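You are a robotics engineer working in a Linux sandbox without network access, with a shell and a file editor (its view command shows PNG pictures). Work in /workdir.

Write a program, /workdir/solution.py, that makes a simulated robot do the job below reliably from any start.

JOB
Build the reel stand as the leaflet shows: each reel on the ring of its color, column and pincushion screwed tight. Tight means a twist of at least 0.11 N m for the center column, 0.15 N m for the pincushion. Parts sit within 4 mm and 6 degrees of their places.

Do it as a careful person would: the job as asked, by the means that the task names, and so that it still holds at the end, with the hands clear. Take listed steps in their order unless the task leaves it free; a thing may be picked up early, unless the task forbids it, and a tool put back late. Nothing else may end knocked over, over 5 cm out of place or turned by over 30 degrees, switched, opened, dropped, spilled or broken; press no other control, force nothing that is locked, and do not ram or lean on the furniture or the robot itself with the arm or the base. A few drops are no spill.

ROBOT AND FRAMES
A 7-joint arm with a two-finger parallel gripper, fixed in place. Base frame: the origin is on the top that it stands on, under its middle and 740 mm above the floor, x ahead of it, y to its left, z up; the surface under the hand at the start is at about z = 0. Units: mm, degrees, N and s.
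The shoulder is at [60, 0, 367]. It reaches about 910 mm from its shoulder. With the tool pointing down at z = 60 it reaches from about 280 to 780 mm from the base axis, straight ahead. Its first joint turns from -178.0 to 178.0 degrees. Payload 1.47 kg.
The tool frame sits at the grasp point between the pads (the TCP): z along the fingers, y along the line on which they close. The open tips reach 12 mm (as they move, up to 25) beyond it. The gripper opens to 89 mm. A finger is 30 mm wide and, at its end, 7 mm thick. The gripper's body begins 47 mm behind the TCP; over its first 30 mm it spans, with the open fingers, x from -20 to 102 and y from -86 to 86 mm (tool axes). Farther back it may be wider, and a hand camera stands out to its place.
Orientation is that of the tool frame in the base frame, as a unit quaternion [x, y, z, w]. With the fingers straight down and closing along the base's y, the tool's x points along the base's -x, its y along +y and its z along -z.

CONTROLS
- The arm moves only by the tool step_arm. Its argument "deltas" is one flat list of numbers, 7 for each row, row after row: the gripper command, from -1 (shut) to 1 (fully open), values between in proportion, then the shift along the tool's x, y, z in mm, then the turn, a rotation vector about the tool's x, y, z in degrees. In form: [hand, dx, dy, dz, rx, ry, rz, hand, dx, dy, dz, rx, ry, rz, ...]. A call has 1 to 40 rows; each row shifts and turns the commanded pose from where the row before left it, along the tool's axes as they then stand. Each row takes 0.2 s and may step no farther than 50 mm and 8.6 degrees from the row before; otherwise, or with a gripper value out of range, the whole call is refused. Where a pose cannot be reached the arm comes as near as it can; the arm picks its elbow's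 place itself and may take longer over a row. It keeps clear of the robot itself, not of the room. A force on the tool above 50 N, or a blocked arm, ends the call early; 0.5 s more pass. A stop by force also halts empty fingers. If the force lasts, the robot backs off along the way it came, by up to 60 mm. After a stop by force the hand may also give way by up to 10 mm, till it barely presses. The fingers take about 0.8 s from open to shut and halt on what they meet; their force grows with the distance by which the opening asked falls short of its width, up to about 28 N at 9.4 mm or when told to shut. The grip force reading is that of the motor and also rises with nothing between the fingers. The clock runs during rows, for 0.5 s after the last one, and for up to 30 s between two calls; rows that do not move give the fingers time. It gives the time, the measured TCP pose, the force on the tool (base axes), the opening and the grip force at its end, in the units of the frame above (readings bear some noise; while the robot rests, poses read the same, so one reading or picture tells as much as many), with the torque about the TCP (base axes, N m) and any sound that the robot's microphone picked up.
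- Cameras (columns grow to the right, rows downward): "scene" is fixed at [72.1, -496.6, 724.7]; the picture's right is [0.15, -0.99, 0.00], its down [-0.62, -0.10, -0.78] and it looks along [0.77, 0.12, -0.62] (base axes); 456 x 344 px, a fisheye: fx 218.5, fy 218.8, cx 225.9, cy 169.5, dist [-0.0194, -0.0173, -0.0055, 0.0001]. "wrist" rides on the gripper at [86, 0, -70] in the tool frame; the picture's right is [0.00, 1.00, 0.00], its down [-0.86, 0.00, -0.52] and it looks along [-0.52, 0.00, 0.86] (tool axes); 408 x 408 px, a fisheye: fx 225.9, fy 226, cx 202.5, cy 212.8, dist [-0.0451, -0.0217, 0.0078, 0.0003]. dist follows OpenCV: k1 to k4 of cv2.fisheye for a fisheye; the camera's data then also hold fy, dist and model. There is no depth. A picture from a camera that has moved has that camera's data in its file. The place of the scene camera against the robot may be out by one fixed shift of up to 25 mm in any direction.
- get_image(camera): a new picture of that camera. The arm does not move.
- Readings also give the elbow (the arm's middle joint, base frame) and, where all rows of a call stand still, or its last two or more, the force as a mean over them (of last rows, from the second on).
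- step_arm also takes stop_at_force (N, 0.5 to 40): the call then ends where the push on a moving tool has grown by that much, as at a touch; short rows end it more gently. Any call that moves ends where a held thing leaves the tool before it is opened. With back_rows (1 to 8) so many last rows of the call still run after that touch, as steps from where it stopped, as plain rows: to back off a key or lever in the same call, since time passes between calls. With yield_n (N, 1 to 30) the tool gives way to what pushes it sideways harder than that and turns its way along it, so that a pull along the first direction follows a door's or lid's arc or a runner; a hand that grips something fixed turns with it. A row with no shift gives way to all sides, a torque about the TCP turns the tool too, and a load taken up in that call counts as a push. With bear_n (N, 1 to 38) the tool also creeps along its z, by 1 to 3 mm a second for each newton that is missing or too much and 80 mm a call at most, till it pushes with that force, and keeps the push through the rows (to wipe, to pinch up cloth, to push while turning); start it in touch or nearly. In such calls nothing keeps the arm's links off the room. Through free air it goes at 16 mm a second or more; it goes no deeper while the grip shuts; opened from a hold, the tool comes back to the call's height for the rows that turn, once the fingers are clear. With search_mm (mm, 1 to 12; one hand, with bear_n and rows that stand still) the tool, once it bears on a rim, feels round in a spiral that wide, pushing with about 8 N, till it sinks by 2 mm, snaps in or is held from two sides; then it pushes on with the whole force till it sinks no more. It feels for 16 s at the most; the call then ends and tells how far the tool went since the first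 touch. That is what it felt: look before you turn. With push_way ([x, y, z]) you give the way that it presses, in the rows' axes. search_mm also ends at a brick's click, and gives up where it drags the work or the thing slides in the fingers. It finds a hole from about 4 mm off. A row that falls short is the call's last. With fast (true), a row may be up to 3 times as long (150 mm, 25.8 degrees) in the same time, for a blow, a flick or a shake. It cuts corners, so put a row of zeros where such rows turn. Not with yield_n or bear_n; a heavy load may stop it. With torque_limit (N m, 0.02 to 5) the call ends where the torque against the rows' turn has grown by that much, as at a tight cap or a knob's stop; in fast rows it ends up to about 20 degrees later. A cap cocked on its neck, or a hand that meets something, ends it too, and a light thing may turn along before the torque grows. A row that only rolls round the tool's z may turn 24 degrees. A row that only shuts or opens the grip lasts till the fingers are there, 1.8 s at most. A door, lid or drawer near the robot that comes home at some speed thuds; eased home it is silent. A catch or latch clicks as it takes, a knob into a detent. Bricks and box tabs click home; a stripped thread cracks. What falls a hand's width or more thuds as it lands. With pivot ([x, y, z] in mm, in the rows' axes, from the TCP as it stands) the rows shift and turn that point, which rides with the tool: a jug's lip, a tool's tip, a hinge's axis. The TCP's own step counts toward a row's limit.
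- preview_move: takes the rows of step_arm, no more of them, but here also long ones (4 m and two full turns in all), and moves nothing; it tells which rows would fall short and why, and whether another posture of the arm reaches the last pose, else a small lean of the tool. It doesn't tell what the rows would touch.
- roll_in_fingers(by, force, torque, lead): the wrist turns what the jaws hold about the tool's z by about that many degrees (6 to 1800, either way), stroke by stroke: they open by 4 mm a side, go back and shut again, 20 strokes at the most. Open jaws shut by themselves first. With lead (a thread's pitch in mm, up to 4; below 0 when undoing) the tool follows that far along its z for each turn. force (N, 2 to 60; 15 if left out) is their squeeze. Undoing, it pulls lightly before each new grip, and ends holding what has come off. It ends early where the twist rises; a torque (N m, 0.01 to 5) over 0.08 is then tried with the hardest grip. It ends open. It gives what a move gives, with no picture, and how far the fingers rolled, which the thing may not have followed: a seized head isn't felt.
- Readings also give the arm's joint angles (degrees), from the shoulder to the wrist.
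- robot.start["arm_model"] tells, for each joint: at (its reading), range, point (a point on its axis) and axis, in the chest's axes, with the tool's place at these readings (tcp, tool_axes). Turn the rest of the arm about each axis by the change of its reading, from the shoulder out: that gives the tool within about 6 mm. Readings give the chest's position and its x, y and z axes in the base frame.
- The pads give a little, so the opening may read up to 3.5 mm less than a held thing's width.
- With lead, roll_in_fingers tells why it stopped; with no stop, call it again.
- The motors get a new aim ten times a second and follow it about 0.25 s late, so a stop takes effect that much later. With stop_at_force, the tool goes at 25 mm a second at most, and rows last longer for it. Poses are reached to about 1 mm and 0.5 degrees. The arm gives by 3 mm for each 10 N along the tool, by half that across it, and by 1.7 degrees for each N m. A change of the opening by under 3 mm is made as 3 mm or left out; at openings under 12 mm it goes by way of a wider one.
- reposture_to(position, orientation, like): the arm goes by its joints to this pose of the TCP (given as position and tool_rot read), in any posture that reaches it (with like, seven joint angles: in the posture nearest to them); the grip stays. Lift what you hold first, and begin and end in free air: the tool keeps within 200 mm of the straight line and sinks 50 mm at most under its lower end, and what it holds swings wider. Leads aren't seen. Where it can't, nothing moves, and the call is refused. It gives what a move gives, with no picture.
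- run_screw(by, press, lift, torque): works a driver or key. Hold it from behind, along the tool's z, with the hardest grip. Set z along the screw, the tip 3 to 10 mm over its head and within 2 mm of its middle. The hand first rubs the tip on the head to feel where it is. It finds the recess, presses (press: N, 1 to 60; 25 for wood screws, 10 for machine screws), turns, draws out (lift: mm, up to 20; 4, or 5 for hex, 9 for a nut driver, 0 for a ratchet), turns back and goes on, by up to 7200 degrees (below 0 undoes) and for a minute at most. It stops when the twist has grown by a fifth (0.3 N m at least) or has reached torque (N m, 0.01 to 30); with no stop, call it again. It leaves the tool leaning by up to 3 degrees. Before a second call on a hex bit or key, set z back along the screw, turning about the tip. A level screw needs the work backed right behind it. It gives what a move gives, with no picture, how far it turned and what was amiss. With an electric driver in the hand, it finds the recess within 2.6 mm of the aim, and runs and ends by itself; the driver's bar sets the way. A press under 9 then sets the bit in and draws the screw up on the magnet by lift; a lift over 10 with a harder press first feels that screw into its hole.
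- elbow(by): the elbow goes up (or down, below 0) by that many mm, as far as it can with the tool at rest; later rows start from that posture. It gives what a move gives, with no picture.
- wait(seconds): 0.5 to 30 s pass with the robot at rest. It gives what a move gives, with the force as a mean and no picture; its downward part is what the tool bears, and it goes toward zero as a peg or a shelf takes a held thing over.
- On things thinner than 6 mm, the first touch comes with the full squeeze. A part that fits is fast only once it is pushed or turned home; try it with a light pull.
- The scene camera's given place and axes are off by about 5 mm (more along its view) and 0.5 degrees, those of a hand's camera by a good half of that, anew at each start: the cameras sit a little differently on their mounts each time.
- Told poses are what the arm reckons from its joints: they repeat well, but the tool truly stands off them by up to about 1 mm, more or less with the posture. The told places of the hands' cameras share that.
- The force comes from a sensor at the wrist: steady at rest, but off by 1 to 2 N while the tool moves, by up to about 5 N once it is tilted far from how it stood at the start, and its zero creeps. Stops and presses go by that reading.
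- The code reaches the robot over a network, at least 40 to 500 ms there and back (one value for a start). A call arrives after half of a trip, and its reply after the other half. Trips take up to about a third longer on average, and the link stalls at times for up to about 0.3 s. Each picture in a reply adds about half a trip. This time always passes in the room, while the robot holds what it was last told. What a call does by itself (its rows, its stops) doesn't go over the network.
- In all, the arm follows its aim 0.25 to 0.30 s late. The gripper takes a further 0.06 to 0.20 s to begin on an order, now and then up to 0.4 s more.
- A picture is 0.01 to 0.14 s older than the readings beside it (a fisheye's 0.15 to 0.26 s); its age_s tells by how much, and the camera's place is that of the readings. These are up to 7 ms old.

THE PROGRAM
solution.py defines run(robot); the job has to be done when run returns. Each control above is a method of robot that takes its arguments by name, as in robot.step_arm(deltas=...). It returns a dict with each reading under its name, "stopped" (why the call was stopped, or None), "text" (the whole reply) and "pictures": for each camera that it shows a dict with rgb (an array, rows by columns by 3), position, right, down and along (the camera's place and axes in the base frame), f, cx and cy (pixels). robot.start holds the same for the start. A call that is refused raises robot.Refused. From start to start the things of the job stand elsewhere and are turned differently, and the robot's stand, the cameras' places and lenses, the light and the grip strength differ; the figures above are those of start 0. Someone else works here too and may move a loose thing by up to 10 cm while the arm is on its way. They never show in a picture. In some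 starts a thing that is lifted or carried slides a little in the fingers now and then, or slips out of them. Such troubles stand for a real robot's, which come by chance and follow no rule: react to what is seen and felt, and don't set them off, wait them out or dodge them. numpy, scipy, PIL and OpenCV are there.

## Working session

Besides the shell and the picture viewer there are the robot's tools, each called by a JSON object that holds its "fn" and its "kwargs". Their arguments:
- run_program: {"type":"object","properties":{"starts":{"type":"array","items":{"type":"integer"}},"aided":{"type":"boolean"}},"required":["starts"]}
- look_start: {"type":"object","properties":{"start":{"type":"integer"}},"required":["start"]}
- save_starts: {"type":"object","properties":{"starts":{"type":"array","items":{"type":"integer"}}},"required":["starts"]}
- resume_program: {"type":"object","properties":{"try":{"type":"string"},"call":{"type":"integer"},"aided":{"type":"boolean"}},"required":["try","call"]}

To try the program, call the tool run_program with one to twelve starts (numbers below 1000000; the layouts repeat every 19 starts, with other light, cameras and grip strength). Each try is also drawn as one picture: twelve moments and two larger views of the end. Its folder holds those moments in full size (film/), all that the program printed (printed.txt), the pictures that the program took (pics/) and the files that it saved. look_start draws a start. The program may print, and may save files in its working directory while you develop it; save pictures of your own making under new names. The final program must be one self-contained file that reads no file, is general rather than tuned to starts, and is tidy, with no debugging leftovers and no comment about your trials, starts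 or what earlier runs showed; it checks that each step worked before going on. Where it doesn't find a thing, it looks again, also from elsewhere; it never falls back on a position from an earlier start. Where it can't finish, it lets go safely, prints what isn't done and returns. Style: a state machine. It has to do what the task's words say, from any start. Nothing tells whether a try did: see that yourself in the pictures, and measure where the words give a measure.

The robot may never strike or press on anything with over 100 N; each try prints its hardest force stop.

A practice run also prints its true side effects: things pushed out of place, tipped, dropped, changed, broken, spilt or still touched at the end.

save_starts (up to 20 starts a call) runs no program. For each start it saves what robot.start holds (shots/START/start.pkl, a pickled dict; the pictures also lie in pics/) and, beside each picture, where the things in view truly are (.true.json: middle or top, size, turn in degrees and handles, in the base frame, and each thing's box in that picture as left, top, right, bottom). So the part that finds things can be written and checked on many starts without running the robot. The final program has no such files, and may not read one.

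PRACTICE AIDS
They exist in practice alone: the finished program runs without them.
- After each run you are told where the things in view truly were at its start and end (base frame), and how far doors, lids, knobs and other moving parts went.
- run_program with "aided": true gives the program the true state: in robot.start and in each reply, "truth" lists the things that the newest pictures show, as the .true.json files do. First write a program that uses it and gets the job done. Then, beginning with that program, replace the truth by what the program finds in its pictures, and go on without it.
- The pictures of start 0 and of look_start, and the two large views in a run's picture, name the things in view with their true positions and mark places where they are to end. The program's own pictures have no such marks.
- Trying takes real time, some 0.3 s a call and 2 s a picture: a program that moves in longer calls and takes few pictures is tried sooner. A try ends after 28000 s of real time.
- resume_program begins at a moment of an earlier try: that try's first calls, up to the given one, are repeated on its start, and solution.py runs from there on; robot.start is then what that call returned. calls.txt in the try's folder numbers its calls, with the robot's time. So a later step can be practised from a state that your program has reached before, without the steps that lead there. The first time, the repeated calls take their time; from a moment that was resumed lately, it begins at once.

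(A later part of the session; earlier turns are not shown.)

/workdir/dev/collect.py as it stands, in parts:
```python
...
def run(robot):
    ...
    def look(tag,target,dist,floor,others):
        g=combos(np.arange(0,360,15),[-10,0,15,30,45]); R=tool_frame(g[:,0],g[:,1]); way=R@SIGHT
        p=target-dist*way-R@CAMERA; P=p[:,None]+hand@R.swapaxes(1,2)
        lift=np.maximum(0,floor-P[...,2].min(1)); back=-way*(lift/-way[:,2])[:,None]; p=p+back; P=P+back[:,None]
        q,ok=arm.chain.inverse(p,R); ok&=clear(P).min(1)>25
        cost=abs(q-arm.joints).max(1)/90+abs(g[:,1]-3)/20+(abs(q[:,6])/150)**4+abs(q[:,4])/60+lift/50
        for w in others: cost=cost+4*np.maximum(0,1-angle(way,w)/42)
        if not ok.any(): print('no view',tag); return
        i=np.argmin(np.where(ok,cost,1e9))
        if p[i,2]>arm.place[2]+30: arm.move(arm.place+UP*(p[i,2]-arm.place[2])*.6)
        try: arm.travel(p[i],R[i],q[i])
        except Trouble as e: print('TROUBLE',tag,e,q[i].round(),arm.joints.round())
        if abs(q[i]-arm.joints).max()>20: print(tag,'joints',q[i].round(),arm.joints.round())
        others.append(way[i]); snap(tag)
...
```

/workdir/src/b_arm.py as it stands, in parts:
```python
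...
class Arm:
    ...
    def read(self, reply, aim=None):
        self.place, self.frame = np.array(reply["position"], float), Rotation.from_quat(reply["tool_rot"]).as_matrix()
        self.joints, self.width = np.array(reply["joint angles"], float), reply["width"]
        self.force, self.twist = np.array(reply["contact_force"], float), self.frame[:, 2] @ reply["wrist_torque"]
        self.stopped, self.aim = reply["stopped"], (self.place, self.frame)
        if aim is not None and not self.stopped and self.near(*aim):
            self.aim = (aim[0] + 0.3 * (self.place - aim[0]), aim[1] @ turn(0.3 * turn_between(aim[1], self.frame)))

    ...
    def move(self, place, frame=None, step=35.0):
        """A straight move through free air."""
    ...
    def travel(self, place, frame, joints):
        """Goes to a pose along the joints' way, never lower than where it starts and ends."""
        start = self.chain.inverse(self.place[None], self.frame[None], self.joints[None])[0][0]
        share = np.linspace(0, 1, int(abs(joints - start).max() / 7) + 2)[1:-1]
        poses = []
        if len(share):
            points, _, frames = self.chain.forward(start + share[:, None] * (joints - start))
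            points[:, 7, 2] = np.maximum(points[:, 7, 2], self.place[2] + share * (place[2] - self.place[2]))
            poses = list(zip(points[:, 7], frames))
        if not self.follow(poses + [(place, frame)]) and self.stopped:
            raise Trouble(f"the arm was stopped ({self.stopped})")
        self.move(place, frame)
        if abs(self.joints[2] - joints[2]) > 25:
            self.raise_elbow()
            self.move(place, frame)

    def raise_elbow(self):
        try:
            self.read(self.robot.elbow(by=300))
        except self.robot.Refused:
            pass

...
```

{"fn": "run_program", "kwargs": {"starts": [40,50], "aided": true}}

```text
start 40: the program ran to its end; ended at 292 s after 190 calls; force stops 0; side effects: none; picture: runs/012_start40/film.png
truly, at the start (base frame, mm): brass rod middle [523.0, 127.0, 52.0], turned 45.0 degrees; cotton reel middle [513.0, 246.0, 23.0], turned 37.0 degrees; brass rod middle [488.0, 92.0, 52.0], turned 45.0 degrees; cotton reel middle [318.0, 102.0, 23.0], turned 134.0 degrees; brass rod middle [453.0, 56.0, 52.0], turned 45.0 degrees; cotton reel middle [572.0, 203.0, 23.0], turned 173.0 degrees; top plate middle [105.0, -245.0, 26.0], turned -132.0 degrees; thimble middle [86.0, -159.0, 19.0], turned 48.0 degrees; center column middle [241.0, -294.0, 13.0], turned 126.0 degrees; pincushion middle [150.0, -129.0, 31.0], turned 48.0 degrees; reel board middle [460.0, 120.0, 16.0], turned -135.0 degrees; grey cardigan middle [639.0, 363.0, 28.0], its own corners (two of the hem, then the upper outer ends) [[697.0, 410.0, 3.0], [633.0, 258.0, 3.0], [600.0, 326.0, 5.0], [600.0, 405.0, 2.0]], the middle of its top edge [699.0, 342.0, 2.0], 16% lying open; small neck band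 middle [635.0, 69.0, 2.0], its own corners [[554.0, 37.0, 1.0], [600.0, -10.0, 1.0], [603.0, -11.0, 2.0], [555.0, 35.0, 3.0]], 56% lying open; stand foot middle [290.0, -35.0, 21.0], turned -135.0 degrees
truly, at the end (base frame, mm): cotton reel middle [513.0, 246.0, 23.0], turned 37.0 degrees; cotton reel middle [318.0, 102.0, 23.0], turned 134.0 degrees; brass rod middle [453.0, 56.0, 52.0], turned 45.0 degrees; cotton reel middle [572.0, 203.0, 23.0], turned 173.0 degrees; top plate middle [105.0, -245.0, 26.0], turned -132.0 degrees; thimble middle [86.0, -159.0, 19.0], turned 48.0 degrees; center column middle [241.0, -294.0, 13.0], turned 126.0 degrees; pincushion middle [150.0, -129.0, 31.0], turned 48.0 degrees; top parts board middle [136.0, -211.0, 9.0], turned -132.0 degrees; orange shorts middle [-120.0, -367.0, 42.0], its own corners (two of the hem, then the upper outer ends) [[-135.0, -314.0, 1.0], [-170.0, -398.0, 1.0], [-111.0, -412.0, 4.0], [-76.0, -376.0, 1.0]], the middle of its top edge [-54.0, -406.0, 2.0], 19% lying open; stand foot middle [290.0, -35.0, 21.0], turned -135.0 degrees; stand leaflet middle [307.0, -398.0, 133.0], turned -131.0 degrees
elbow [  10.    4.   22.  116.   -2.   61. -147.] [  10.    4.   22.  116.   -2.   61. -147.]
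foot joints [ -18.  -30.   -3.  170.   17.   46. -123.] [  -1.  -32.  -24.  170.    3.   45. -113.]
survey joints [-54. -48.   0. 171.  -0.  57. -69.] [-22. -55. -34. 169. -31.  64. -44.]
survey joints [-76. -34.   0. 163.  -0.  50.  14.] [-55. -36. -22. 163. -16.  52.  27.]
survey joints [ 11.   3.   0. 130.  -0.  47.  56.] [-39.   4.  50. 130.  -5.  47.  59.]
survey joints [ 23.   6.  -0. 127.  -0.  48. -37.] [-37.  12.  62. 126. -14.  49. -26.]
survey joints [  32.  -15.    2.  154.  -14.   38. -105.] [  -6.  -20.   41.  154.    7.   37. -121.]
cotton reel joints [ 30.  24.  -0. 117.  -0.  39. -75.] [  4.  27.  28. 116. -20.  41. -61.]
cotton reel joints [ 24. -12.   0. 165.  -0.  27. -36.] [ 46. -13. -26. 165. -12.  27. -28.]
cotton reel joints [ 31. -19.   4. 171. -19.  27. -83.] [ 52. -19. -21. 170. -34.  30. -73.]
cotton reel joints [ 23.  31.  -0. 105.  -0.  43. -37.] [ 45.  34. -24. 104.  19.  46. -50.]
cotton reel joints [ 14.  21.   3. 125.  12.  28. 126.] [ 41.  23. -24. 123.  31.  32. 114.]
brass rod joints [ 15.  18.  -0. 126.  -0.  35.  90.] [ 38.  20. -23. 126.  13.  37.  81.]
center column joints [ -56.  -13.    4.  169.  -18.   17. -126.] [ -35.  -14.  -21.  168.  -33.   20. -116.]
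top plate joints [-78. -18.   0. 171.  -0.  27. -33.] [-53. -20. -31. 170. -22.  29. -18.]
top plate joints [-68. -20.   3. 171. -17.  32. -65.] [-42. -22. -28. 170. -35.  36. -53.]
pincushion joints [ -91.  -20.   -3.  170.   23.   55. -155.] [ -64.  -24.  -34.  171.    8.   52. -144.]
pincushion joints [-114.   -5.   -0.  161.   27.   65. -165.] [ -80.   -6.  -35.  161.   24.   64. -162.]
thimble joints [-117.  -21.   -3.  171.   24.   55. -154.] [ -91.  -25.  -34.  172.    9.   51. -142.]
done 38

start 50: the program ran to its end; ended at 230 s after 168 calls; force stops 0; side effects: none; picture: runs/012_start50/film.png
truly, at the start (base frame, mm): brass rod middle [560.0, -330.0, 52.0], turned 0.0 degrees; cotton reel middle [511.0, -172.0, 23.0], turned 178.0 degrees; brass rod middle [510.0, -330.0, 52.0], turned 0.0 degrees; cotton reel middle [436.0, -186.0, 17.0], turned -171.0 degrees; brass rod middle [460.0, -330.0, 52.0], turned 0.0 degrees; cotton reel middle [504.0, -276.0, 31.0], turned -132.0 degrees; top plate middle [-1.0, -308.0, 26.0], turned 179.0 degrees; thimble middle [50.0, -237.0, 19.0], turned -1.0 degrees; center column middle [249.0, -407.0, 13.0], turned -89.0 degrees; pincushion middle [115.0, -265.0, 31.0], turned -1.0 degrees; reel board middle [510.0, -290.0, 16.0], turned -180.0 degrees; stand foot middle [280.0, -280.0, 21.0], turned 180.0 degrees; grey cardigan middle [809.0, -245.0, 28.0], its own corners (two of the hem, then the upper outer ends) [[883.0, -253.0, 3.0], [730.0, -315.0, 3.0], [754.0, -244.0, 5.0], [811.0, -188.0, 2.0]], the middle of its top edge [836.0, -303.0, 2.0], 16% lying open
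truly, at the end (base frame, mm): cotton reel middle [511.0, -172.0, 23.0], turned 178.0 degrees; cotton reel middle [436.0, -186.0, 17.0], turned -171.0 degrees; cotton reel middle [504.0, -276.0, 31.0], turned -132.0 degrees; top plate middle [-1.0, -308.0, 26.0], turned 179.0 degrees; thimble middle [50.0, -237.0, 19.0], turned -1.0 degrees; center column middle [249.0, -407.0, 13.0], turned -89.0 degrees; pincushion middle [115.0, -265.0, 31.0], turned -1.0 degrees; top parts board middle [44.0, -308.0, 9.0], turned 179.0 degrees; stand foot middle [280.0, -280.0, 21.0], turned 180.0 degrees; stand leaflet middle [23.0, -549.0, 133.0], turned -176.0 degrees; orange shorts middle [-245.0, -225.0, 42.0], its own corners (two of the hem, then the upper outer ends) [[-217.0, -177.0, 1.0], [-301.0, -211.0, 1.0], [-269.0, -263.0, 4.0], [-220.0, -262.0, 1.0]], the middle of its top edge [-225.0, -299.0, 2.0], 19% lying open; reel board middle [510.0, -290.0, 16.0], turned -180.0 degrees
elbow [-45. -12.  28. 132.   7.  60. 160.] [-45. -12.  28. 131.   7.  60. 160.]
high joints [-77.  -6.  -0. 128.   0.  58.  -2.] [-51.  -7. -25. 127.  -4.  59.   1.]
foot joints [-55.   0.   0. 152.   0.  28.  80.] [-34.   0. -20. 152.   0.  28.  80.]
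foot joints [ -46.   -8.   -0.  154.    0.   35. -106.] [  2. -13. -51. 153. -16.  36. -94.]
survey joints [-27.  25.   0.  99.   0.  56. -42.] [-54.  29.  32.  98. -18.  58. -30.]
survey joints [-17.   9.  -1. 126. -14.  43. -99.] [-61.  13.  44. 125. -26.  46. -90.]
cotton reel joints [-19.  20.   0. 123.   0.  36. -49.] [-42.  22.  23. 123. -14.  37. -40.]
brass rod joints [-33.  37.   0.  95.   0.  48. -18.] [-51.  40.  21.  94. -18.  49.  -8.]
brass rod joints [ -33.   37.    0.   96.    0.   47. -108.] [-53.  40.  24.  95. -20.  50. -96.]
pincushion joints [ -76.  -17.    0.  170.   -0.   27. -106.] [-53. -18. -27. 169. -18.  28. -94.]
done 38
```

```bash
cd /workdir; sed -i 's/abs(q\[i\]-arm.joints).max()>20/abs(q[i]-arm.joints).max()>70/' dev/collect.py; python3 - <<'E'
import re
s=open('src/b_arm.py').read()
s=s.replace("""        if abs(self.joints[2] - joints[2]) > 25:
            self.raise_elbow()
            self.move(place, frame)
""","")
open('src/b_arm.py','w').write(s)
E
cat src/a_head.py src/b_arm.py src/c_view.py dev/collect.py > solution.py
```

```text
(no output)
```

{"fn": "run_program", "kwargs": {"starts": [39,41,42,43,45,47,49,51,52,53,55,57], "aided": true}}

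```text
start 39: the program ran to its end; ended at 220 s after 151 calls; force stops 0; side effects: none; picture: runs/013_start39/film.png
truly, at the start (base frame, mm): brass rod middle [700.0, 233.0, 52.0], turned 45.0 degrees; cotton reel middle [641.0, 364.0, 23.0], turned 175.0 degrees; brass rod middle [665.0, 198.0, 52.0], turned 45.0 degrees; cotton reel middle [755.0, 211.0, 23.0], turned -109.0 degrees; brass rod middle [629.0, 162.0, 52.0], turned 45.0 degrees; cotton reel middle [708.0, 319.0, 27.0], turned 179.0 degrees; top plate middle [280.0, -124.0, 26.0], turned -126.0 degrees; thimble middle [251.0, -41.0, 19.0], turned 54.0 degrees; center column middle [363.0, -216.0, 13.0], turned 138.0 degrees; pincushion middle [311.0, -4.0, 31.0], turned 54.0 degrees; stand leaflet middle [466.0, -309.0, 133.0], turned -136.0 degrees; top parts board middle [307.0, -87.0, 9.0], turned -126.0 degrees; stand foot middle [467.0, 71.0, 21.0], turned -135.0 degrees
truly, at the end (base frame, mm): brass rod middle [700.0, 233.0, 52.0], turned 45.0 degrees; cotton reel middle [641.0, 364.0, 23.0], turned 175.0 degrees; brass rod middle [665.0, 198.0, 52.0], turned 45.0 degrees; cotton reel middle [755.0, 211.0, 23.0], turned -109.0 degrees; brass rod middle [629.0, 162.0, 52.0], turned 45.0 degrees; cotton reel middle [708.0, 319.0, 27.0], turned 179.0 degrees; top plate middle [280.0, -124.0, 26.0], turned -126.0 degrees; thimble middle [251.0, -41.0, 19.0], turned 54.0 degrees; center column middle [363.0, -216.0, 13.0], turned 138.0 degrees; pincushion middle [311.0, -4.0, 31.0], turned 54.0 degrees; top parts board middle [307.0, -87.0, 9.0], turned -126.0 degrees; stand foot middle [467.0, 71.0, 21.0], turned -135.0 degrees; stand leaflet middle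 [466.0, -309.0, 133.0], turned -136.0 degrees; orange shorts middle [57.0, -261.0, 42.0], its own corners (two of the hem, then the upper outer ends) [[42.0, -208.0, 1.0], [7.0, -292.0, 1.0], [66.0, -306.0, 4.0], [101.0, -270.0, 1.0]], the middle of its top edge [123.0, -300.0, 2.0], 19% lying open
done 38

start 41: the program ran to its end; ended at 245 s after 153 calls; force stops 0; side effects: none; picture: runs/013_start41/film.png
truly, at the start (base frame, mm): brass rod middle [615.0, 187.0, 52.0], turned 41.0 degrees; cotton reel middle [460.0, 271.0, 23.0], turned 23.0 degrees; brass rod middle [578.0, 154.0, 52.0], turned 41.0 degrees; cotton reel middle [508.0, 155.0, 31.0], turned -27.0 degrees; brass rod middle [540.0, 121.0, 52.0], turned 41.0 degrees; cotton reel middle [506.0, 337.0, 23.0], turned 56.0 degrees; top plate middle [173.0, -180.0, 26.0], turned -135.0 degrees; thimble middle [158.0, -94.0, 19.0], turned 45.0 degrees; center column middle [321.0, -119.0, 21.0], turned 174.0 degrees; pincushion middle [223.0, -67.0, 31.0], turned 45.0 degrees; reel board middle [551.0, 184.0, 16.0], turned -139.0 degrees; grey cardigan middle [709.0, 434.0, 28.0], its own corners (two of the hem, then the upper outer ends) [[768.0, 481.0, 3.0], [704.0, 329.0, 3.0], [670.0, 396.0, 5.0], [671.0, 475.0, 2.0]], the middle of its top edge [770.0, 413.0, 2.0], 16% lying open; stand foot middle [361.0, 35.0, 21.0], turned -135.0 degrees
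truly, at the end (base frame, mm): cotton reel middle [460.0, 271.0, 23.0], turned 23.0 degrees; cotton reel middle [508.0, 155.0, 31.0], turned -27.0 degrees; cotton reel middle [506.0, 337.0, 23.0], turned 56.0 degrees; top plate middle [173.0, -180.0, 26.0], turned -135.0 degrees; thimble middle [158.0, -94.0, 19.0], turned 45.0 degrees; center column middle [321.0, -119.0, 21.0], turned 174.0 degrees; pincushion middle [223.0, -67.0, 31.0], turned 45.0 degrees; top parts board middle [205.0, -148.0, 9.0], turned -135.0 degrees; stand foot middle [361.0, 35.0, 21.0], turned -135.0 degrees; stand leaflet middle [432.0, -287.0, 133.0], turned -140.0 degrees; orange shorts middle [-49.0, -297.0, 42.0], its own corners (two of the hem, then the upper outer ends) [[-64.0, -244.0, 1.0], [-99.0, -327.0, 1.0], [-40.0, -341.0, 4.0], [-5.0, -305.0, 1.0]], the middle of its top edge [17.0, -335.0, 2.0], 19% lying open
survey joints [ 28.  20.  -0. 107.  -0.  53. -47.] [-29.  45.  72. 104. -47.  67. -17.]
survey joints [  37.    3.   -0.  134.  -14.   40. -103.] [-45.  45.  90. 129. -62.  67. -70.]
cotton reel joints [ 36.  19.  -0. 126.  -0.  35. -99.] [-32.  53.  74. 122. -62.  60. -58.]
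cotton reel joints [ 21.  17.  -0. 128.  -0.  35. -99.] [-48.  51.  74. 123. -61.  58. -59.]
center column joints [-24.  -9.  -0. 162.   0.  27.  -9.] [-138.   25.  106.  160.  -44.   36.   22.]
center column joints [-28. -13.  -0. 166.   0.  27.  92.] [-156.   22.  119.  164.  -37.   33.  118.]
center column joints [ -21.  -14.   -0.  167.    0.   27. -111.] [-129.   67.   97.  160.  -76.   71.  -60.]
top plate joints [-58. -13.  -0. 163.   0.  40.   1.] [-170.   42.  103.  160.  -50.   57.   40.]
TROUBLE top plate the arm does not reach its goal [-70. -20.  -2. 170.  11.  37.  39.] [-175.  118.   97.  159.  -79.  119.  104.]
top plate joints [-70. -20.  -2. 170.  11.  37.  39.] [-175.  118.   97.  159.  -79.  119.  104.]
top plate joints [-46. -19.   2. 169. -11.  38. -36.] [-148.   97.   99.  161.  -81.  110.   14.]
pincushion joints [-24. -22.  -0. 171.   1.  41.   4.] [-134.   91.   98.  163.  -74.   98.   60.]
pincushion joints [-17. -23.   1. 172.  -4.  41. -13.] [-126.   93.   99.  164.  -76.  103.   39.]
pincushion joints [ 11. -18.   3. 169. -26.  54. 153.] [-106.   34.  115.  165.  -52.   73.  175.]
thimble joints [ -7. -22.   2. 171. -19.  57. 159.] [-144.   28.  134.  169.  -39.   67.  175.]
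thimble joints [-15. -17.   2. 167. -16.  58. 164.] [-155.   21.  138.  166.  -30.   63.  175.]
thimble joints [ -7. -22.   2. 171. -19.  57. 159.] [-152.   26.  142.  170.  -35.   64.  172.]
done 38

start 42: the program ran to its end; ended at 252 s after 151 calls; force stops 0; side effects: none; picture: runs/013_start42/film.png
truly, at the start (base frame, mm): brass rod middle [618.0, -338.0, 52.0], turned -1.0 degrees; cotton reel middle [601.0, -181.0, 23.0], turned 60.0 degrees; brass rod middle [568.0, -337.0, 52.0], turned -1.0 degrees; cotton reel middle [456.0, -268.0, 23.0], turned -23.0 degrees; brass rod middle [518.0, -337.0, 52.0], turned -1.0 degrees; cotton reel middle [693.0, -283.0, 17.0], turned 98.0 degrees; top plate middle [56.0, -296.0, 26.0], turned -178.0 degrees; thimble middle [104.0, -223.0, 19.0], turned 2.0 degrees; center column middle [158.0, -410.0, 13.0], turned -63.0 degrees; pincushion middle [170.0, -248.0, 31.0], turned 2.0 degrees; stand foot middle [330.0, -280.0, 21.0], turned 180.0 degrees; top parts board middle [101.0, -295.0, 9.0], turned -178.0 degrees; stand leaflet middle [125.0, -539.0, 133.0], turned -180.0 degrees
truly, at the end (base frame, mm): brass rod middle [618.0, -338.0, 52.0], turned -1.0 degrees; cotton reel middle [601.0, -181.0, 23.0], turned 60.0 degrees; brass rod middle [568.0, -337.0, 52.0], turned -1.0 degrees; cotton reel middle [456.0, -268.0, 23.0], turned -23.0 degrees; brass rod middle [518.0, -337.0, 52.0], turned -1.0 degrees; cotton reel middle [693.0, -283.0, 17.0], turned 98.0 degrees; top plate middle [56.0, -296.0, 26.0], turned -178.0 degrees; thimble middle [104.0, -223.0, 19.0], turned 2.0 degrees; center column middle [158.0, -410.0, 13.0], turned -63.0 degrees; pincushion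 middle [170.0, -248.0, 31.0], turned 2.0 degrees; top parts board middle [101.0, -295.0, 9.0], turned -178.0 degrees; stand foot middle [330.0, -280.0, 21.0], turned 180.0 degrees; stand leaflet middle [125.0, -539.0, 133.0], turned -180.0 degrees; orange shorts middle [-195.0, -225.0, 42.0], its own corners (two of the hem, then the upper outer ends) [[-167.0, -177.0, 1.0], [-251.0, -211.0, 1.0], [-219.0, -263.0, 4.0], [-170.0, -262.0, 1.0]], the middle of its top edge [-175.0, -299.0, 2.0], 19% lying open; reel board middle [569.0, -297.0, 16.0], turned 179.0 degrees
done 38

start 43: the program ran to its end; ended at 231 s after 151 calls; force stops 0; side effects: none; picture: runs/013_start43/film.png
truly, at the start (base frame, mm): brass rod middle [559.0, 92.0, 52.0], turned 45.0 degrees; cotton reel middle [418.0, 141.0, 27.0], turned 162.0 degrees; brass rod middle [523.0, 56.0, 52.0], turned 45.0 degrees; cotton reel middle [625.0, 46.0, 19.0], turned -127.0 degrees; brass rod middle [488.0, 21.0, 52.0], turned 45.0 degrees; cotton reel middle [585.0, 188.0, 23.0], turned 85.0 degrees; top plate middle [138.0, -286.0, 26.0], turned -135.0 degrees; thimble middle [122.0, -200.0, 19.0], turned 45.0 degrees; center column middle [231.0, -381.0, 13.0], turned -70.0 degrees; pincushion middle [187.0, -173.0, 31.0], turned 45.0 degrees; stand leaflet middle [340.0, -437.0, 133.0], turned -135.0 degrees; top parts board middle [170.0, -255.0, 9.0], turned -135.0 degrees; orange shorts middle [-85.0, -403.0, 42.0], its own corners (two of the hem, then the upper outer ends) [[-99.0, -350.0, 1.0], [-134.0, -433.0, 1.0], [-75.0, -447.0, 4.0], [-41.0, -411.0, 1.0]], the middle of its top edge [-19.0, -441.0, 2.0], 19% lying open; stand foot middle [325.0,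 -71.0, 21.0], turned -135.0 degrees
truly, at the end (base frame, mm): brass rod middle [559.0, 92.0, 52.0], turned 45.0 degrees; cotton reel middle [418.0, 141.0, 27.0], turned 162.0 degrees; brass rod middle [523.0, 56.0, 52.0], turned 45.0 degrees; cotton reel middle [625.0, 46.0, 19.0], turned -127.0 degrees; brass rod middle [488.0, 21.0, 52.0], turned 45.0 degrees; cotton reel middle [585.0, 188.0, 23.0], turned 85.0 degrees; top plate middle [138.0, -286.0, 26.0], turned -135.0 degrees; thimble middle [122.0, -200.0, 19.0], turned 45.0 degrees; center column middle [231.0, -381.0, 13.0], turned -70.0 degrees; pincushion middle [187.0, -173.0, 31.0], turned 45.0 degrees; top parts board middle [170.0, -255.0, 9.0], turned -135.0 degrees; orange shorts middle [-85.0, -403.0, 42.0], its own corners (two of the hem, then the upper outer ends) [[-99.0, -350.0, 1.0], [-134.0, -433.0, 1.0], [-75.0, -447.0, 4.0], [-41.0, -411.0, 1.0]], the middle of its top edge [-19.0, -441.0, 2.0], 19% lying open; stand foot middle [325.0, -71.0, 21.0], turned -135.0 degrees; stand leaflet middle [340.0, -437.0, 133.0], turned -135.0 degrees
done 38

start 45: the program ran to its end; ended at 254 s after 152 calls; force stops 0; side effects: none; picture: runs/013_start45/film.png
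truly, at the start (base frame, mm): brass rod middle [638.0, 157.0, 52.0], turned 49.0 degrees; cotton reel middle [492.0, 226.0, 23.0], turned 15.0 degrees; brass rod middle [605.0, 120.0, 52.0], turned 49.0 degrees; cotton reel middle [444.0, 94.0, 27.0], turned -108.0 degrees; brass rod middle [572.0, 82.0, 52.0], turned 49.0 degrees; cotton reel middle [557.0, 309.0, 23.0], turned 83.0 degrees; top plate middle [209.0, -216.0, 26.0], turned -135.0 degrees; thimble middle [193.0, -129.0, 19.0], turned 45.0 degrees; center column middle [259.0, -302.0, 20.0], turned -126.0 degrees; pincushion middle [258.0, -103.0, 31.0], turned 45.0 degrees; stand foot middle [396.0, 0.0, 21.0], turned -135.0 degrees; reel board middle [575.0, 146.0, 16.0], turned -131.0 degrees; stand leaflet middle [439.0, -342.0, 133.0], turned -133.0 degrees; top parts board middle [240.0, -184.0, 9.0], turned -135.0 degrees
truly, at the end (base frame, mm): cotton reel middle [492.0, 226.0, 23.0], turned 15.0 degrees; cotton reel middle [444.0, 94.0, 27.0], turned -108.0 degrees; cotton reel middle [557.0, 309.0, 23.0], turned 83.0 degrees; top plate middle [209.0, -216.0, 26.0], turned -135.0 degrees; thimble middle [193.0, -129.0, 19.0], turned 45.0 degrees; center column middle [241.0, -295.0, 22.0], turned -127.0 degrees; pincushion middle [258.0, -103.0, 31.0], turned 45.0 degrees; top parts board middle [240.0, -184.0, 9.0], turned -135.0 degrees; stand foot middle [396.0, 0.0, 21.0], turned -135.0 degrees; orange shorts middle [-14.0, -332.0, 42.0], its own corners (two of the hem, then the upper outer ends) [[-29.0, -279.0, 1.0], [-64.0, -363.0, 1.0], [-5.0, -377.0, 4.0], [30.0, -341.0, 1.0]], the middle of its top edge [52.0, -370.0, 2.0], 19% lying open; stand leaflet middle [260.0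, -507.0, 133.0], turned -126.0 degrees
elbow [  77.  -49.  -60.  132.  -41.   80. -143.] [  32.  -22.  -28.  135.  -11.   65. -169.]
done 38

start 47: the program ran to its end; ended at 229 s after 154 calls; force stops 0; side effects: none; picture: runs/013_start47/film.png
truly, at the start (base frame, mm): brass rod middle [610.0, -330.0, 52.0], turned 0.0 degrees; cotton reel middle [581.0, -247.0, 31.0], turned 173.0 degrees; brass rod middle [560.0, -330.0, 52.0], turned 0.0 degrees; cotton reel middle [512.0, -174.0, 17.0], turned 4.0 degrees; brass rod middle [510.0, -330.0, 52.0], turned 0.0 degrees; cotton reel middle [646.0, -287.0, 31.0], turned 20.0 degrees; top plate middle [45.0, -300.0, 26.0], turned 180.0 degrees; thimble middle [95.0, -228.0, 19.0], turned 0.0 degrees; center column middle [173.0, -398.0, 19.0], turned -131.0 degrees; pincushion middle [160.0, -255.0, 31.0], turned 0.0 degrees; stand leaflet middle [58.0, -559.0, 133.0], turned 178.0 degrees; top parts board middle [90.0, -300.0, 9.0], turned 180.0 degrees
truly, at the end (base frame, mm): brass rod middle [610.0, -330.0, 52.0], turned 0.0 degrees; cotton reel middle [581.0, -247.0, 31.0], turned 173.0 degrees; brass rod middle [560.0, -330.0, 52.0], turned 0.0 degrees; cotton reel middle [512.0, -174.0, 17.0], turned 4.0 degrees; brass rod middle [510.0, -330.0, 52.0], turned 0.0 degrees; cotton reel middle [646.0, -287.0, 31.0], turned 20.0 degrees; top plate middle [45.0, -300.0, 26.0], turned 180.0 degrees; thimble middle [95.0, -228.0, 19.0], turned 0.0 degrees; center column middle [173.0, -398.0, 19.0], turned -131.0 degrees; pincushion middle [160.0, -255.0, 31.0], turned 0.0 degrees; top parts board middle [90.0, -300.0, 9.0], turned 180.0 degrees; orange shorts middle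 [-195.0, -225.0, 42.0], its own corners (two of the hem, then the upper outer ends) [[-167.0, -177.0, 1.0], [-251.0, -211.0, 1.0], [-219.0, -263.0, 4.0], [-170.0, -262.0, 1.0]], the middle of its top edge [-175.0, -299.0, 2.0], 19% lying open; stand foot middle [330.0, -280.0, 21.0], turned 180.0 degrees; stand leaflet middle [58.0, -559.0, 133.0], turned 178.0 degrees
done 39

start 49: the program ran to its end; ended at 248 s after 157 calls; force stops 0; side effects: none; picture: runs/013_start49/film.png
truly, at the start (base frame, mm): brass rod middle [594.0, 198.0, 52.0], turned 45.0 degrees; cotton reel middle [511.0, 185.0, 31.0], turned 62.0 degrees; brass rod middle [559.0, 162.0, 52.0], turned 45.0 degrees; cotton reel middle [681.0, 168.0, 19.0], turned -108.0 degrees; brass rod middle [523.0, 127.0, 52.0], turned 45.0 degrees; cotton reel middle [469.0, 266.0, 26.0], turned 178.0 degrees; top plate middle [180.0, -173.0, 26.0], turned -127.0 degrees; thimble middle [153.0, -89.0, 19.0], turned 53.0 degrees; center column middle [215.0, -265.0, 21.0], turned 172.0 degrees; pincushion middle [214.0, -54.0, 31.0], turned 53.0 degrees; stand leaflet middle [364.0, -331.0, 133.0], turned -137.0 degrees; top parts board middle [207.0, -137.0, 9.0], turned -127.0 degrees; stand foot middle [361.0, 35.0, 21.0], turned -135.0 degrees
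truly, at the end (base frame, mm): brass rod middle [594.0, 198.0, 52.0], turned 45.0 degrees; cotton reel middle [511.0, 185.0, 31.0], turned 62.0 degrees; brass rod middle [559.0, 162.0, 52.0], turned 45.0 degrees; cotton reel middle [681.0, 168.0, 19.0], turned -108.0 degrees; brass rod middle [523.0, 127.0, 52.0], turned 45.0 degrees; cotton reel middle [469.0, 266.0, 26.0], turned 178.0 degrees; top plate middle [180.0, -173.0, 26.0], turned -127.0 degrees; thimble middle [153.0, -89.0, 19.0], turned 53.0 degrees; center column middle [215.0, -265.0, 21.0], turned 172.0 degrees; pincushion middle [214.0, -54.0, 31.0], turned 53.0 degrees; top parts board middle [207.0, -137.0, 9.0], turned -127.0 degrees; orange shorts middle [-49.0, -297.0, 42.0], its own corners (two of the hem, then the upper outer ends) [[-64.0, -244.0, 1.0], [-99.0, -327.0, 1.0], [-40.0, -341.0, 4.0], [-5.0, -305.0, 1.0]], the middle of its top edge [17.0, -335.0, 2.0], 19% lying open; stand leaflet middle [355.0, -342.0, 133.0], turned -137.0 degrees; stand foot middle [361.0, 35.0, 21.0], turned -135.0 degrees
survey joints [ 28.  20.   0. 107.   0.  53. -47.] [-29.  46.  73. 104. -48.  68. -16.]
survey joints [  37.    3.   -0.  134.  -14.   40. -103.] [-45.  47.  91. 129. -64.  68. -69.]
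cotton reel joints [ 24.  19.  -0. 125.  -0.  36. -96.] [-43.  54.  74. 120. -63.  61. -55.]
center column joints [ -56.   -9.   -0.  163.    0.   27. -101.] [-167.   33.  101.  159.  -53.   42.  -64.]
center column joints [-63.  -8.  -0. 161.   0.  27.  72.] [-172.   26.  102.  158.  -46.   37.  105.]
TROUBLE center column the arm does not reach its goal [-61. -12.   0. 165.  -0.  27. 149.] [-175.   28.  106.  160.  -46.   45.  176.]
center column joints [-61. -12.   0. 165.  -0.  27. 149.] [-175.   28.  106.  160.  -46.   45.  176.]
TROUBLE top plate the arm does not reach its goal [-68. -21.  -2. 171.  11.  37.  41.] [-175.  118.   96.  161.  -83.  119.  110.]
top plate joints [-68. -21.  -2. 171.  11.  37.  41.] [-175.  118.   96.  161.  -83.  119.  110.]
top plate joints [-53. -14.   0. 164.  -2.  40.  -6.] [-152.   97.   98.  155.  -78.  107.   50.]
top plate joints [-42. -22.   2. 172. -12.  37. -45.] [-145.   99.  100.  164.  -83.  112.    4.]
pincushion joints [ -56.  -22.   -3.  172.   25.   54. -153.] [-175.   98.   88.  166.  -64.   94.  -80.]
pincushion joints [ -72.   -1.    0.  156.   25.   66. -166.] [-172.   95.   83.  152.  -53.   95.  -92.]
TROUBLE pincushion the arm does not reach its goal [ 38.  -4.   0. 160. -28.  65. 165.] [-68. -36.  29. 179.  41.  70. -80.]
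pincushion joints [ 38.  -4.   0. 160. -28.  65. 165.] [-68. -36.  29. 179.  41.  70. -80.]
done 38

start 51: the program ran to its end; ended at 228 s after 151 calls; force stops 0; side effects: none; picture: runs/013_start51/film.png
truly, at the start (base frame, mm): brass rod middle [660.0, -330.0, 52.0], turned 0.0 degrees; cotton reel middle [651.0, -189.0, 23.0], turned 113.0 degrees; brass rod middle [610.0, -330.0, 52.0], turned 0.0 degrees; cotton reel middle [486.0, -224.0, 17.0], turned 90.0 degrees; brass rod middle [560.0, -330.0, 52.0], turned 0.0 degrees; cotton reel middle [725.0, -255.0, 23.0], turned 148.0 degrees; top plate middle [101.0, -282.0, 26.0], turned -172.0 degrees; thimble middle [140.0, -203.0, 19.0], turned 8.0 degrees; center column middle [209.0, -357.0, 21.0], turned 176.0 degrees; pincushion middle [208.0, -221.0, 31.0], turned 8.0 degrees; stand foot middle [380.0, -280.0, 21.0], turned -180.0 degrees; reel board middle [610.0, -290.0, 16.0], turned 180.0 degrees
truly, at the end (base frame, mm): brass rod middle [660.0, -330.0, 52.0], turned 0.0 degrees; cotton reel middle [651.0, -189.0, 23.0], turned 113.0 degrees; brass rod middle [610.0, -330.0, 52.0], turned 0.0 degrees; cotton reel middle [486.0, -224.0, 17.0], turned 90.0 degrees; brass rod middle [560.0, -330.0, 52.0], turned 0.0 degrees; cotton reel middle [725.0, -255.0, 23.0], turned 148.0 degrees; top plate middle [101.0, -282.0, 26.0], turned -172.0 degrees; thimble middle [140.0, -203.0, 19.0], turned 8.0 degrees; center column middle [209.0, -357.0, 21.0], turned 176.0 degrees; pincushion middle [208.0, -221.0, 31.0], turned 8.0 degrees; top parts board middle [145.0, -275.0, 9.0], turned -172.0 degrees; orange shorts middle [-145.0, -225.0, 42.0], its own corners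 (two of the hem, then the upper outer ends) [[-117.0, -177.0, 1.0], [-201.0, -211.0, 1.0], [-169.0, -263.0, 4.0], [-120.0, -262.0, 1.0]], the middle of its top edge [-125.0, -299.0, 2.0], 19% lying open; stand leaflet middle [122.0, -523.0, 133.0], turned -177.0 degrees; stand foot middle [380.0, -280.0, 21.0], turned -180.0 degrees
elbow [ -79.   30.   97.  120.  -33.   68. -148.] [ -90.    8.  100.  121.   -9.   60. -166.]
foot joints [ -38.   -7.    1.  158.  -11.   20. -148.] [-142.   28.  100.  153.  -58.   37. -114.]
survey joints [-67. -15.   0. 149.   0.  46. -22.] [-173.   44.  109.  145.  -47.   63.   15.]
survey joints [-84. -23.   0. 156.  -0.  47.  66.] [-175.   96.  113.  148.  -73.  108.  124.]
survey joints [-48. -33.   3. 166. -12.  47. -83.] [-143.  101.  116.  158.  -76.  118.  -31.]
survey joints [-27.  49.   0.  60.   0.  71.   3.] [-58.  72.  78.  57. -69.  90.  27.]
survey joints [-33.  30.   0.  92.   0.  58. 102.] [-82.  59.  75.  88. -58.  79. 133.]
survey joints [-21.  31.   0.  90.   0.  59. -96.] [-70.  74.  91.  84. -75.  93. -60.]
cotton reel joints [-18.  44.   0.  83.   0.  53.  -3.] [-61.  77.  78.  78. -74.  82.  29.]
cotton reel joints [-19.  40.   0.  90.   0.  50. 101.] [-66.  71.  74.  85. -69.  77. 134.]
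cotton reel joints [ -16.   40.    0.   90.    0.   49. -106.] [-65.  80.  84.  85. -80.  85. -70.]
cotton reel joints [-28.  22.   0. 121.   0.  37.   2.] [-95.  72.  84. 115. -76.  77.  47.]
cotton reel joints [-30.  18.   0. 127.   0.  35. 105.] [-100.   61.   80.  122.  -69.   68.  149.]
cotton reel joints [ -25.   18.    0.  127.    0.   35. -100.] [-97.  78.  88. 120. -80.  82. -53.]
cotton reel joints [-20.  70.   0.  37.   0.  73. -65.] [-36.  84.  77.  32. -76.  88. -50.]
brass rod joints [-29.  56.   0.  62.   0.  62.   1.] [-59.  78.  72.  58. -70.  82.  25.]
brass rod joints [ -29.   55.    0.   63.    0.   61. -104.] [-60.  79.  76.  59. -73.  84. -79.]
center column joints [-66.   7.   0. 143.   0.  30. -36.] [-149.   63.   87.  136.  -73.   69.   13.]
center column joints [-70.   6.   0. 145.   0.  30.  65.] [-154.   49.   84.  139.  -64.   57.  110.]
center column joints [-68.   2.   0. 150.   0.  28. 157.] [-149.   12.   78.  149.  -24.   31.  174.]
done 38

start 52: the program ran to its end; ended at 242 s after 151 calls; force stops 0; side effects: none; picture: runs/013_start52/film.png
truly, at the start (base frame, mm): brass rod middle [280.0, 510.0, 52.0], turned 90.0 degrees; cotton reel middle [174.0, 466.0, 31.0], turned -152.0 degrees; brass rod middle [280.0, 460.0, 52.0], turned 90.0 degrees; cotton reel middle [241.0, 390.0, 31.0], turned -136.0 degrees; brass rod middle [280.0, 410.0, 52.0], turned 90.0 degrees; cotton reel middle [215.0, 584.0, 17.0], turned -173.0 degrees; top plate middle [250.0, -55.0, 26.0], turned -90.0 degrees; thimble middle [178.0, -5.0, 19.0], turned 90.0 degrees; center column middle [374.0, -12.0, 13.0], turned 144.0 degrees; pincushion middle [357.0, 86.0, 28.0], turned 11.0 degrees; reel board middle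 [240.0, 460.0, 16.0], turned -90.0 degrees; grey cardigan middle [194.0, 759.0, 28.0], its own corners (two of the hem, then the upper outer ends) [[203.0, 833.0, 3.0], [265.0, 680.0, 3.0], [193.0, 704.0, 5.0], [138.0, 761.0, 2.0]], the middle of its top edge [252.0, 786.0, 2.0], 16% lying open; stand foot middle [230.0, 230.0, 21.0], turned -90.0 degrees
truly, at the end (base frame, mm): brass rod middle [280.0, 510.0, 52.0], turned 90.0 degrees; cotton reel middle [174.0, 466.0, 31.0], turned -152.0 degrees; brass rod middle [280.0, 460.0, 52.0], turned 90.0 degrees; cotton reel middle [241.0, 390.0, 31.0], turned -136.0 degrees; brass rod middle [280.0, 410.0, 52.0], turned 90.0 degrees; cotton reel middle [215.0, 584.0, 17.0], turned -173.0 degrees; top plate middle [250.0, -55.0, 26.0], turned -90.0 degrees; thimble middle [178.0, -5.0, 19.0], turned 90.0 degrees; center column middle [374.0, -12.0, 13.0], turned 144.0 degrees; pincushion middle [357.0, 86.0, 28.0], turned 11.0 degrees; top parts board middle [250.0, -10.0, 9.0], turned -90.0 degrees; orange shorts middle [175.0, -295.0, 42.0], its own corners (two of the hem, then the upper outer ends) [[127.0, -267.0, 1.0], [161.0, -351.0, 1.0], [213.0, -319.0, 4.0], [212.0, -269.0, 1.0]], the middle of its top edge [249.0, -275.0, 2.0], 19% lying open; stand leaflet middle [505.0, -8.0, 133.0], turned -94.0 degrees; stand foot middle [230.0, 230.0, 21.0], turned -90.0 degrees
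survey joints [  84.    1.   -0.  136.  -15.   40. -100.] [ -0.  28.  88. 133. -48.  54. -76.]
done 38

start 53: the program ran to its end; ended at 249 s after 152 calls; force stops 0; side effects: none; picture: runs/013_start53/film.png
truly, at the start (base frame, mm): brass rod middle [330.0, 560.0, 52.0], turned 90.0 degrees; cotton reel middle [182.0, 650.0, 23.0], turned 127.0 degrees; brass rod middle [330.0, 510.0, 52.0], turned 90.0 degrees; cotton reel middle [345.0, 380.0, 17.0], turned 18.0 degrees; brass rod middle [330.0, 460.0, 52.0], turned 90.0 degrees; cotton reel middle [196.0, 491.0, 27.0], turned 125.0 degrees; top plate middle [288.0, -4.0, 26.0], turned -93.0 degrees; thimble middle [219.0, 50.0, 19.0], turned 87.0 degrees; center column middle [307.0, 180.0, 15.0], turned -68.0 degrees; pincushion middle [250.0, 113.0, 31.0], turned 87.0 degrees; reel board middle [290.0, 510.0, 16.0], turned -90.0 degrees; stand foot middle [280.0, 280.0, 21.0], turned -90.0 degrees; small neck band middle [450.0, 598.0, 2.0], its own corners [[415.0, 518.0, 1.0], [481.0, 518.0, 1.0], [484.0, 519.0, 2.0], [417.0, 518.0, 3.0]], 56% lying open
truly, at the end (base frame, mm): cotton reel middle [182.0, 650.0, 23.0], turned 127.0 degrees; cotton reel middle [345.0, 380.0, 17.0], turned 18.0 degrees; cotton reel middle [196.0, 491.0, 27.0], turned 125.0 degrees; top plate middle [288.0, -4.0, 26.0], turned -93.0 degrees; thimble middle [219.0, 50.0, 19.0], turned 87.0 degrees; center column middle [307.0, 180.0, 15.0], turned -68.0 degrees; pincushion middle [250.0, 113.0, 31.0], turned 87.0 degrees; top parts board middle [291.0, 41.0, 9.0], turned -93.0 degrees; stand foot middle [280.0, 280.0, 21.0], turned -90.0 degrees; orange shorts middle [225.0,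 -245.0, 42.0], its own corners (two of the hem, then the upper outer ends) [[177.0, -217.0, 1.0], [211.0, -301.0, 1.0], [263.0, -269.0, 4.0], [262.0, -219.0, 1.0]], the middle of its top edge [299.0, -225.0, 2.0], 19% lying open; stand leaflet middle [539.0, 42.0, 133.0], turned -83.0 degrees
survey joints [  80.   11.   -1.  124.  -13.   41. -107.] [ 10.  39.  78. 120. -56.  62. -78.]
cotton reel joints [  76.   22.    0.  120.    0.   38. -104.] [ 14.  52.  71. 116. -60.  60. -65.]
center column joints [ 37.  -5.  -0. 158.   0.  27.  -8.] [-71.  17. 102. 156. -33.  32.  15.]
center column joints [ 32.  -9.  -0. 162.   0.  27.  92.] [-98.  15. 124. 162. -26.  29. 110.]
center column joints [  40.  -11.   -0.  164.    0.   27. -110.] [-66.  51.  97. 158. -67.  56. -63.]
top plate joints [ -1. -10.   0. 160.  -0.  40.  -1.] [-112.   30.  105.  158.  -40.   50.   30.]
top plate joints [-13. -19.  -2. 170.  14.  35.  48.] [-143.   35.  114.  168.  -37.   42.   83.]
top plate joints [ 12. -20.   2. 170. -14.  35. -49.] [-97.  61. 103. 164. -70.  76. -10.]
pincushion joints [ 31. -12.  -0. 162.   0.  40.   0.] [-78.  44. 101. 158. -52.  59.  40.]
pincushion joints [ 19. -22.  -3. 172.  13.  36.  50.] [-105.   53.  104.  167.  -56.   55.   98.]
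pincushion joints [ 43. -21.   3. 171. -13.  36. -49.] [-65.  72. 102. 164. -74.  86.  -6.]
thimble joints [ 17. -22.  -0. 171.   0.  41.   1.] [-98.  66. 102. 165. -64.  76.  49.]
thimble joints [ 12. -23.  -1. 171.   3.  41.  10.] [-104.   65.  102.  166.  -62.   74.   58.]
TROUBLE thimble the arm does not reach its goal [ 54. -22.   3. 172. -26.  54. 152.] [-72. 113.  97. 168. -71. 128. 131.]
thimble joints [ 54. -22.   3. 172. -26.  54. 152.] [-72. 113.  97. 168. -71. 128. 131.]
done 38

start 55: the program ran to its end; ended at 239 s after 152 calls; force stops 0; side effects: none; picture: runs/013_start55/film.png
truly, at the start (base frame, mm): brass rod middle [637.0, 141.0, 52.0], turned 36.0 degrees; cotton reel middle [541.0, 191.0, 31.0], turned 71.0 degrees; brass rod middle [597.0, 111.0, 52.0], turned 36.0 degrees; cotton reel middle [691.0, 173.0, 27.0], turned 65.0 degrees; brass rod middle [557.0, 82.0, 52.0], turned 36.0 degrees; cotton reel middle [530.0, 266.0, 23.0], turned 151.0 degrees; top plate middle [196.0, -206.0, 26.0], turned -145.0 degrees; thimble middle [196.0, -118.0, 19.0], turned 35.0 degrees; center column middle [294.0, -239.0, 21.0], turned 30.0 degrees; pincushion middle [264.0, -103.0, 31.0], turned 35.0 degrees; reel board middle [573.0, 144.0, 16.0], turned -144.0 degrees; stand foot middle [396.0, 0.0, 21.0], turned -135.0 degrees; small neck band middle [741.0, 104.0, 2.0], its own corners [[660.0, 73.0, 1.0], [706.0, 25.0, 1.0], [709.0, 24.0, 2.0], [661.0, 71.0, 3.0]], 56% lying open; grey cardigan middle [745.0, 399.0, 28.0], its own corners (two of the hem, then the upper outer ends) [[803.0, 445.0, 3.0], [739.0, 293.0, 3.0], [706.0, 361.0, 5.0], [706.0, 440.0, 2.0]], the middle of its top edge [805.0, 377.0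, 2.0], 16% lying open
truly, at the end (base frame, mm): brass rod middle [637.0, 141.0, 52.0], turned 36.0 degrees; cotton reel middle [541.0, 191.0, 31.0], turned 71.0 degrees; brass rod middle [597.0, 111.0, 52.0], turned 36.0 degrees; cotton reel middle [691.0, 173.0, 27.0], turned 65.0 degrees; brass rod middle [557.0, 82.0, 52.0], turned 36.0 degrees; cotton reel middle [530.0, 266.0, 23.0], turned 151.0 degrees; top plate middle [196.0, -206.0, 26.0], turned -145.0 degrees; thimble middle [196.0, -118.0, 19.0], turned 35.0 degrees; center column middle [294.0, -239.0, 21.0], turned 30.0 degrees; pincushion middle [264.0, -103.0, 31.0], turned 35.0 degrees; top parts board middle [233.0, -180.0, 9.0], turned -145.0 degrees; stand foot middle [396.0, 0.0, 21.0], turned -135.0 degrees; stand leaflet middle [397.0, -378.0, 133.0], turned -132.0 degrees; orange shorts middle [-14.0, -332.0, 42.0], its own corners (two of the hem, then the upper outer ends) [[-29.0, -279.0, 1.0], [-64.0, -363.0, 1.0], [-4.0, -377.0, 4.0], [30.0, -341.0, 1.0]], the middle of its top edge [52.0, -370.0, 2.0], 19% lying open
elbow [ -70.   37.   94.  115.  -40.   72. -142.] [ -59.    6.   70.  118.   -6.   61. -166.]
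high joints [ -3.  -3.   0. 125.  -0.  59. 102.] [-95. -39.  79. 122.  40.  72.  72.]
foot joints [ -2.  -1.  -0. 154.  -0.  28.  43.] [-87. -23.  90. 151.  42.  36.  13.]
foot joints [  3.  -2.  -0. 154.  -0.  28. -57.] [-70.  -7.  75. 154.  14.  28. -67.]
foot joints [-11. -15.  -3. 163.  18.  31.  91.] [-83. -41.  72. 158.  64.  56.  58.]
done 38

start 57: the program ran to its end; ended at 253 s after 150 calls; force stops 0; side effects: none; picture: runs/013_start57/film.png
truly, at the start (base frame, mm): brass rod middle [332.0, -134.0, 52.0], turned 91.0 degrees; cotton reel middle [260.0, -130.0, 31.0], turned 16.0 degrees; brass rod middle [333.0, -184.0, 52.0], turned 91.0 degrees; cotton reel middle [267.0, -272.0, 31.0], turned -14.0 degrees; brass rod middle [334.0, -234.0, 52.0], turned 91.0 degrees; cotton reel middle [166.0, -140.0, 23.0], turned 74.0 degrees; top plate middle [288.0, -709.0, 26.0], turned -95.0 degrees; thimble middle [220.0, -653.0, 19.0], turned 85.0 degrees; center column middle [406.0, -541.0, 13.0], turned 12.0 degrees; pincushion middle [253.0, -590.0, 31.0], turned 85.0 degrees; stand foot middle [280.0, -420.0, 21.0], turned -90.0 degrees; top parts board middle [292.0, -664.0, 9.0], turned -95.0 degrees; reel board middle [293.0, -185.0, 16.0], turned -89.0 degrees; stand leaflet middle [521.0, -604.0, 133.0], turned -92.0 degrees
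truly, at the end (base frame, mm): cotton reel middle [260.0, -130.0, 31.0], turned 16.0 degrees; cotton reel middle [267.0, -272.0, 31.0], turned -14.0 degrees; cotton reel middle [166.0, -140.0, 23.0], turned 74.0 degrees; top plate middle [288.0, -709.0, 26.0], turned -95.0 degrees; thimble middle [220.0, -653.0, 19.0], turned 85.0 degrees; center column middle [406.0, -541.0, 13.0], turned 12.0 degrees; pincushion middle [253.0, -590.0, 31.0], turned 85.0 degrees; top parts board middle [292.0, -664.0, 9.0], turned -95.0 degrees; stand foot middle [280.0, -420.0, 21.0], turned -90.0 degrees; stand leaflet middle [521.0, -604.0, 133.0], turned -92.0 degrees; orange shorts middle [225.0, -945.0, 42.0], its own corners (two of the hem, then the upper outer ends) [[177.0, -917.0, 1.0], [212.0, -1001.0, 1.0], [264.0, -969.0, 4.0], [262.0, -919.0, 1.0]], the middle of its top edge [299.0, -925.0, 2.0], 19% lying open
cotton reel joints [-53.  -0.  -0. 153.   0.  28.   7.] [-137.   -3.   86.  152.    7.   28.    2.]
cotton reel joints [-55.  -3.  -0. 156.   0.  27. 110.] [-137.  -36.   89.  152.   55.   45.   71.]
brass rod joints [-26.  -9.  -0. 162.   0.  27.  19.] [-94. -26.  76. 159.  45.  37. -14.]
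brass rod joints [-27. -10.  -0. 163.   0.  27. 108.] [-100.  -43.   83.  158.   62.   50.   65.]
done 38
```

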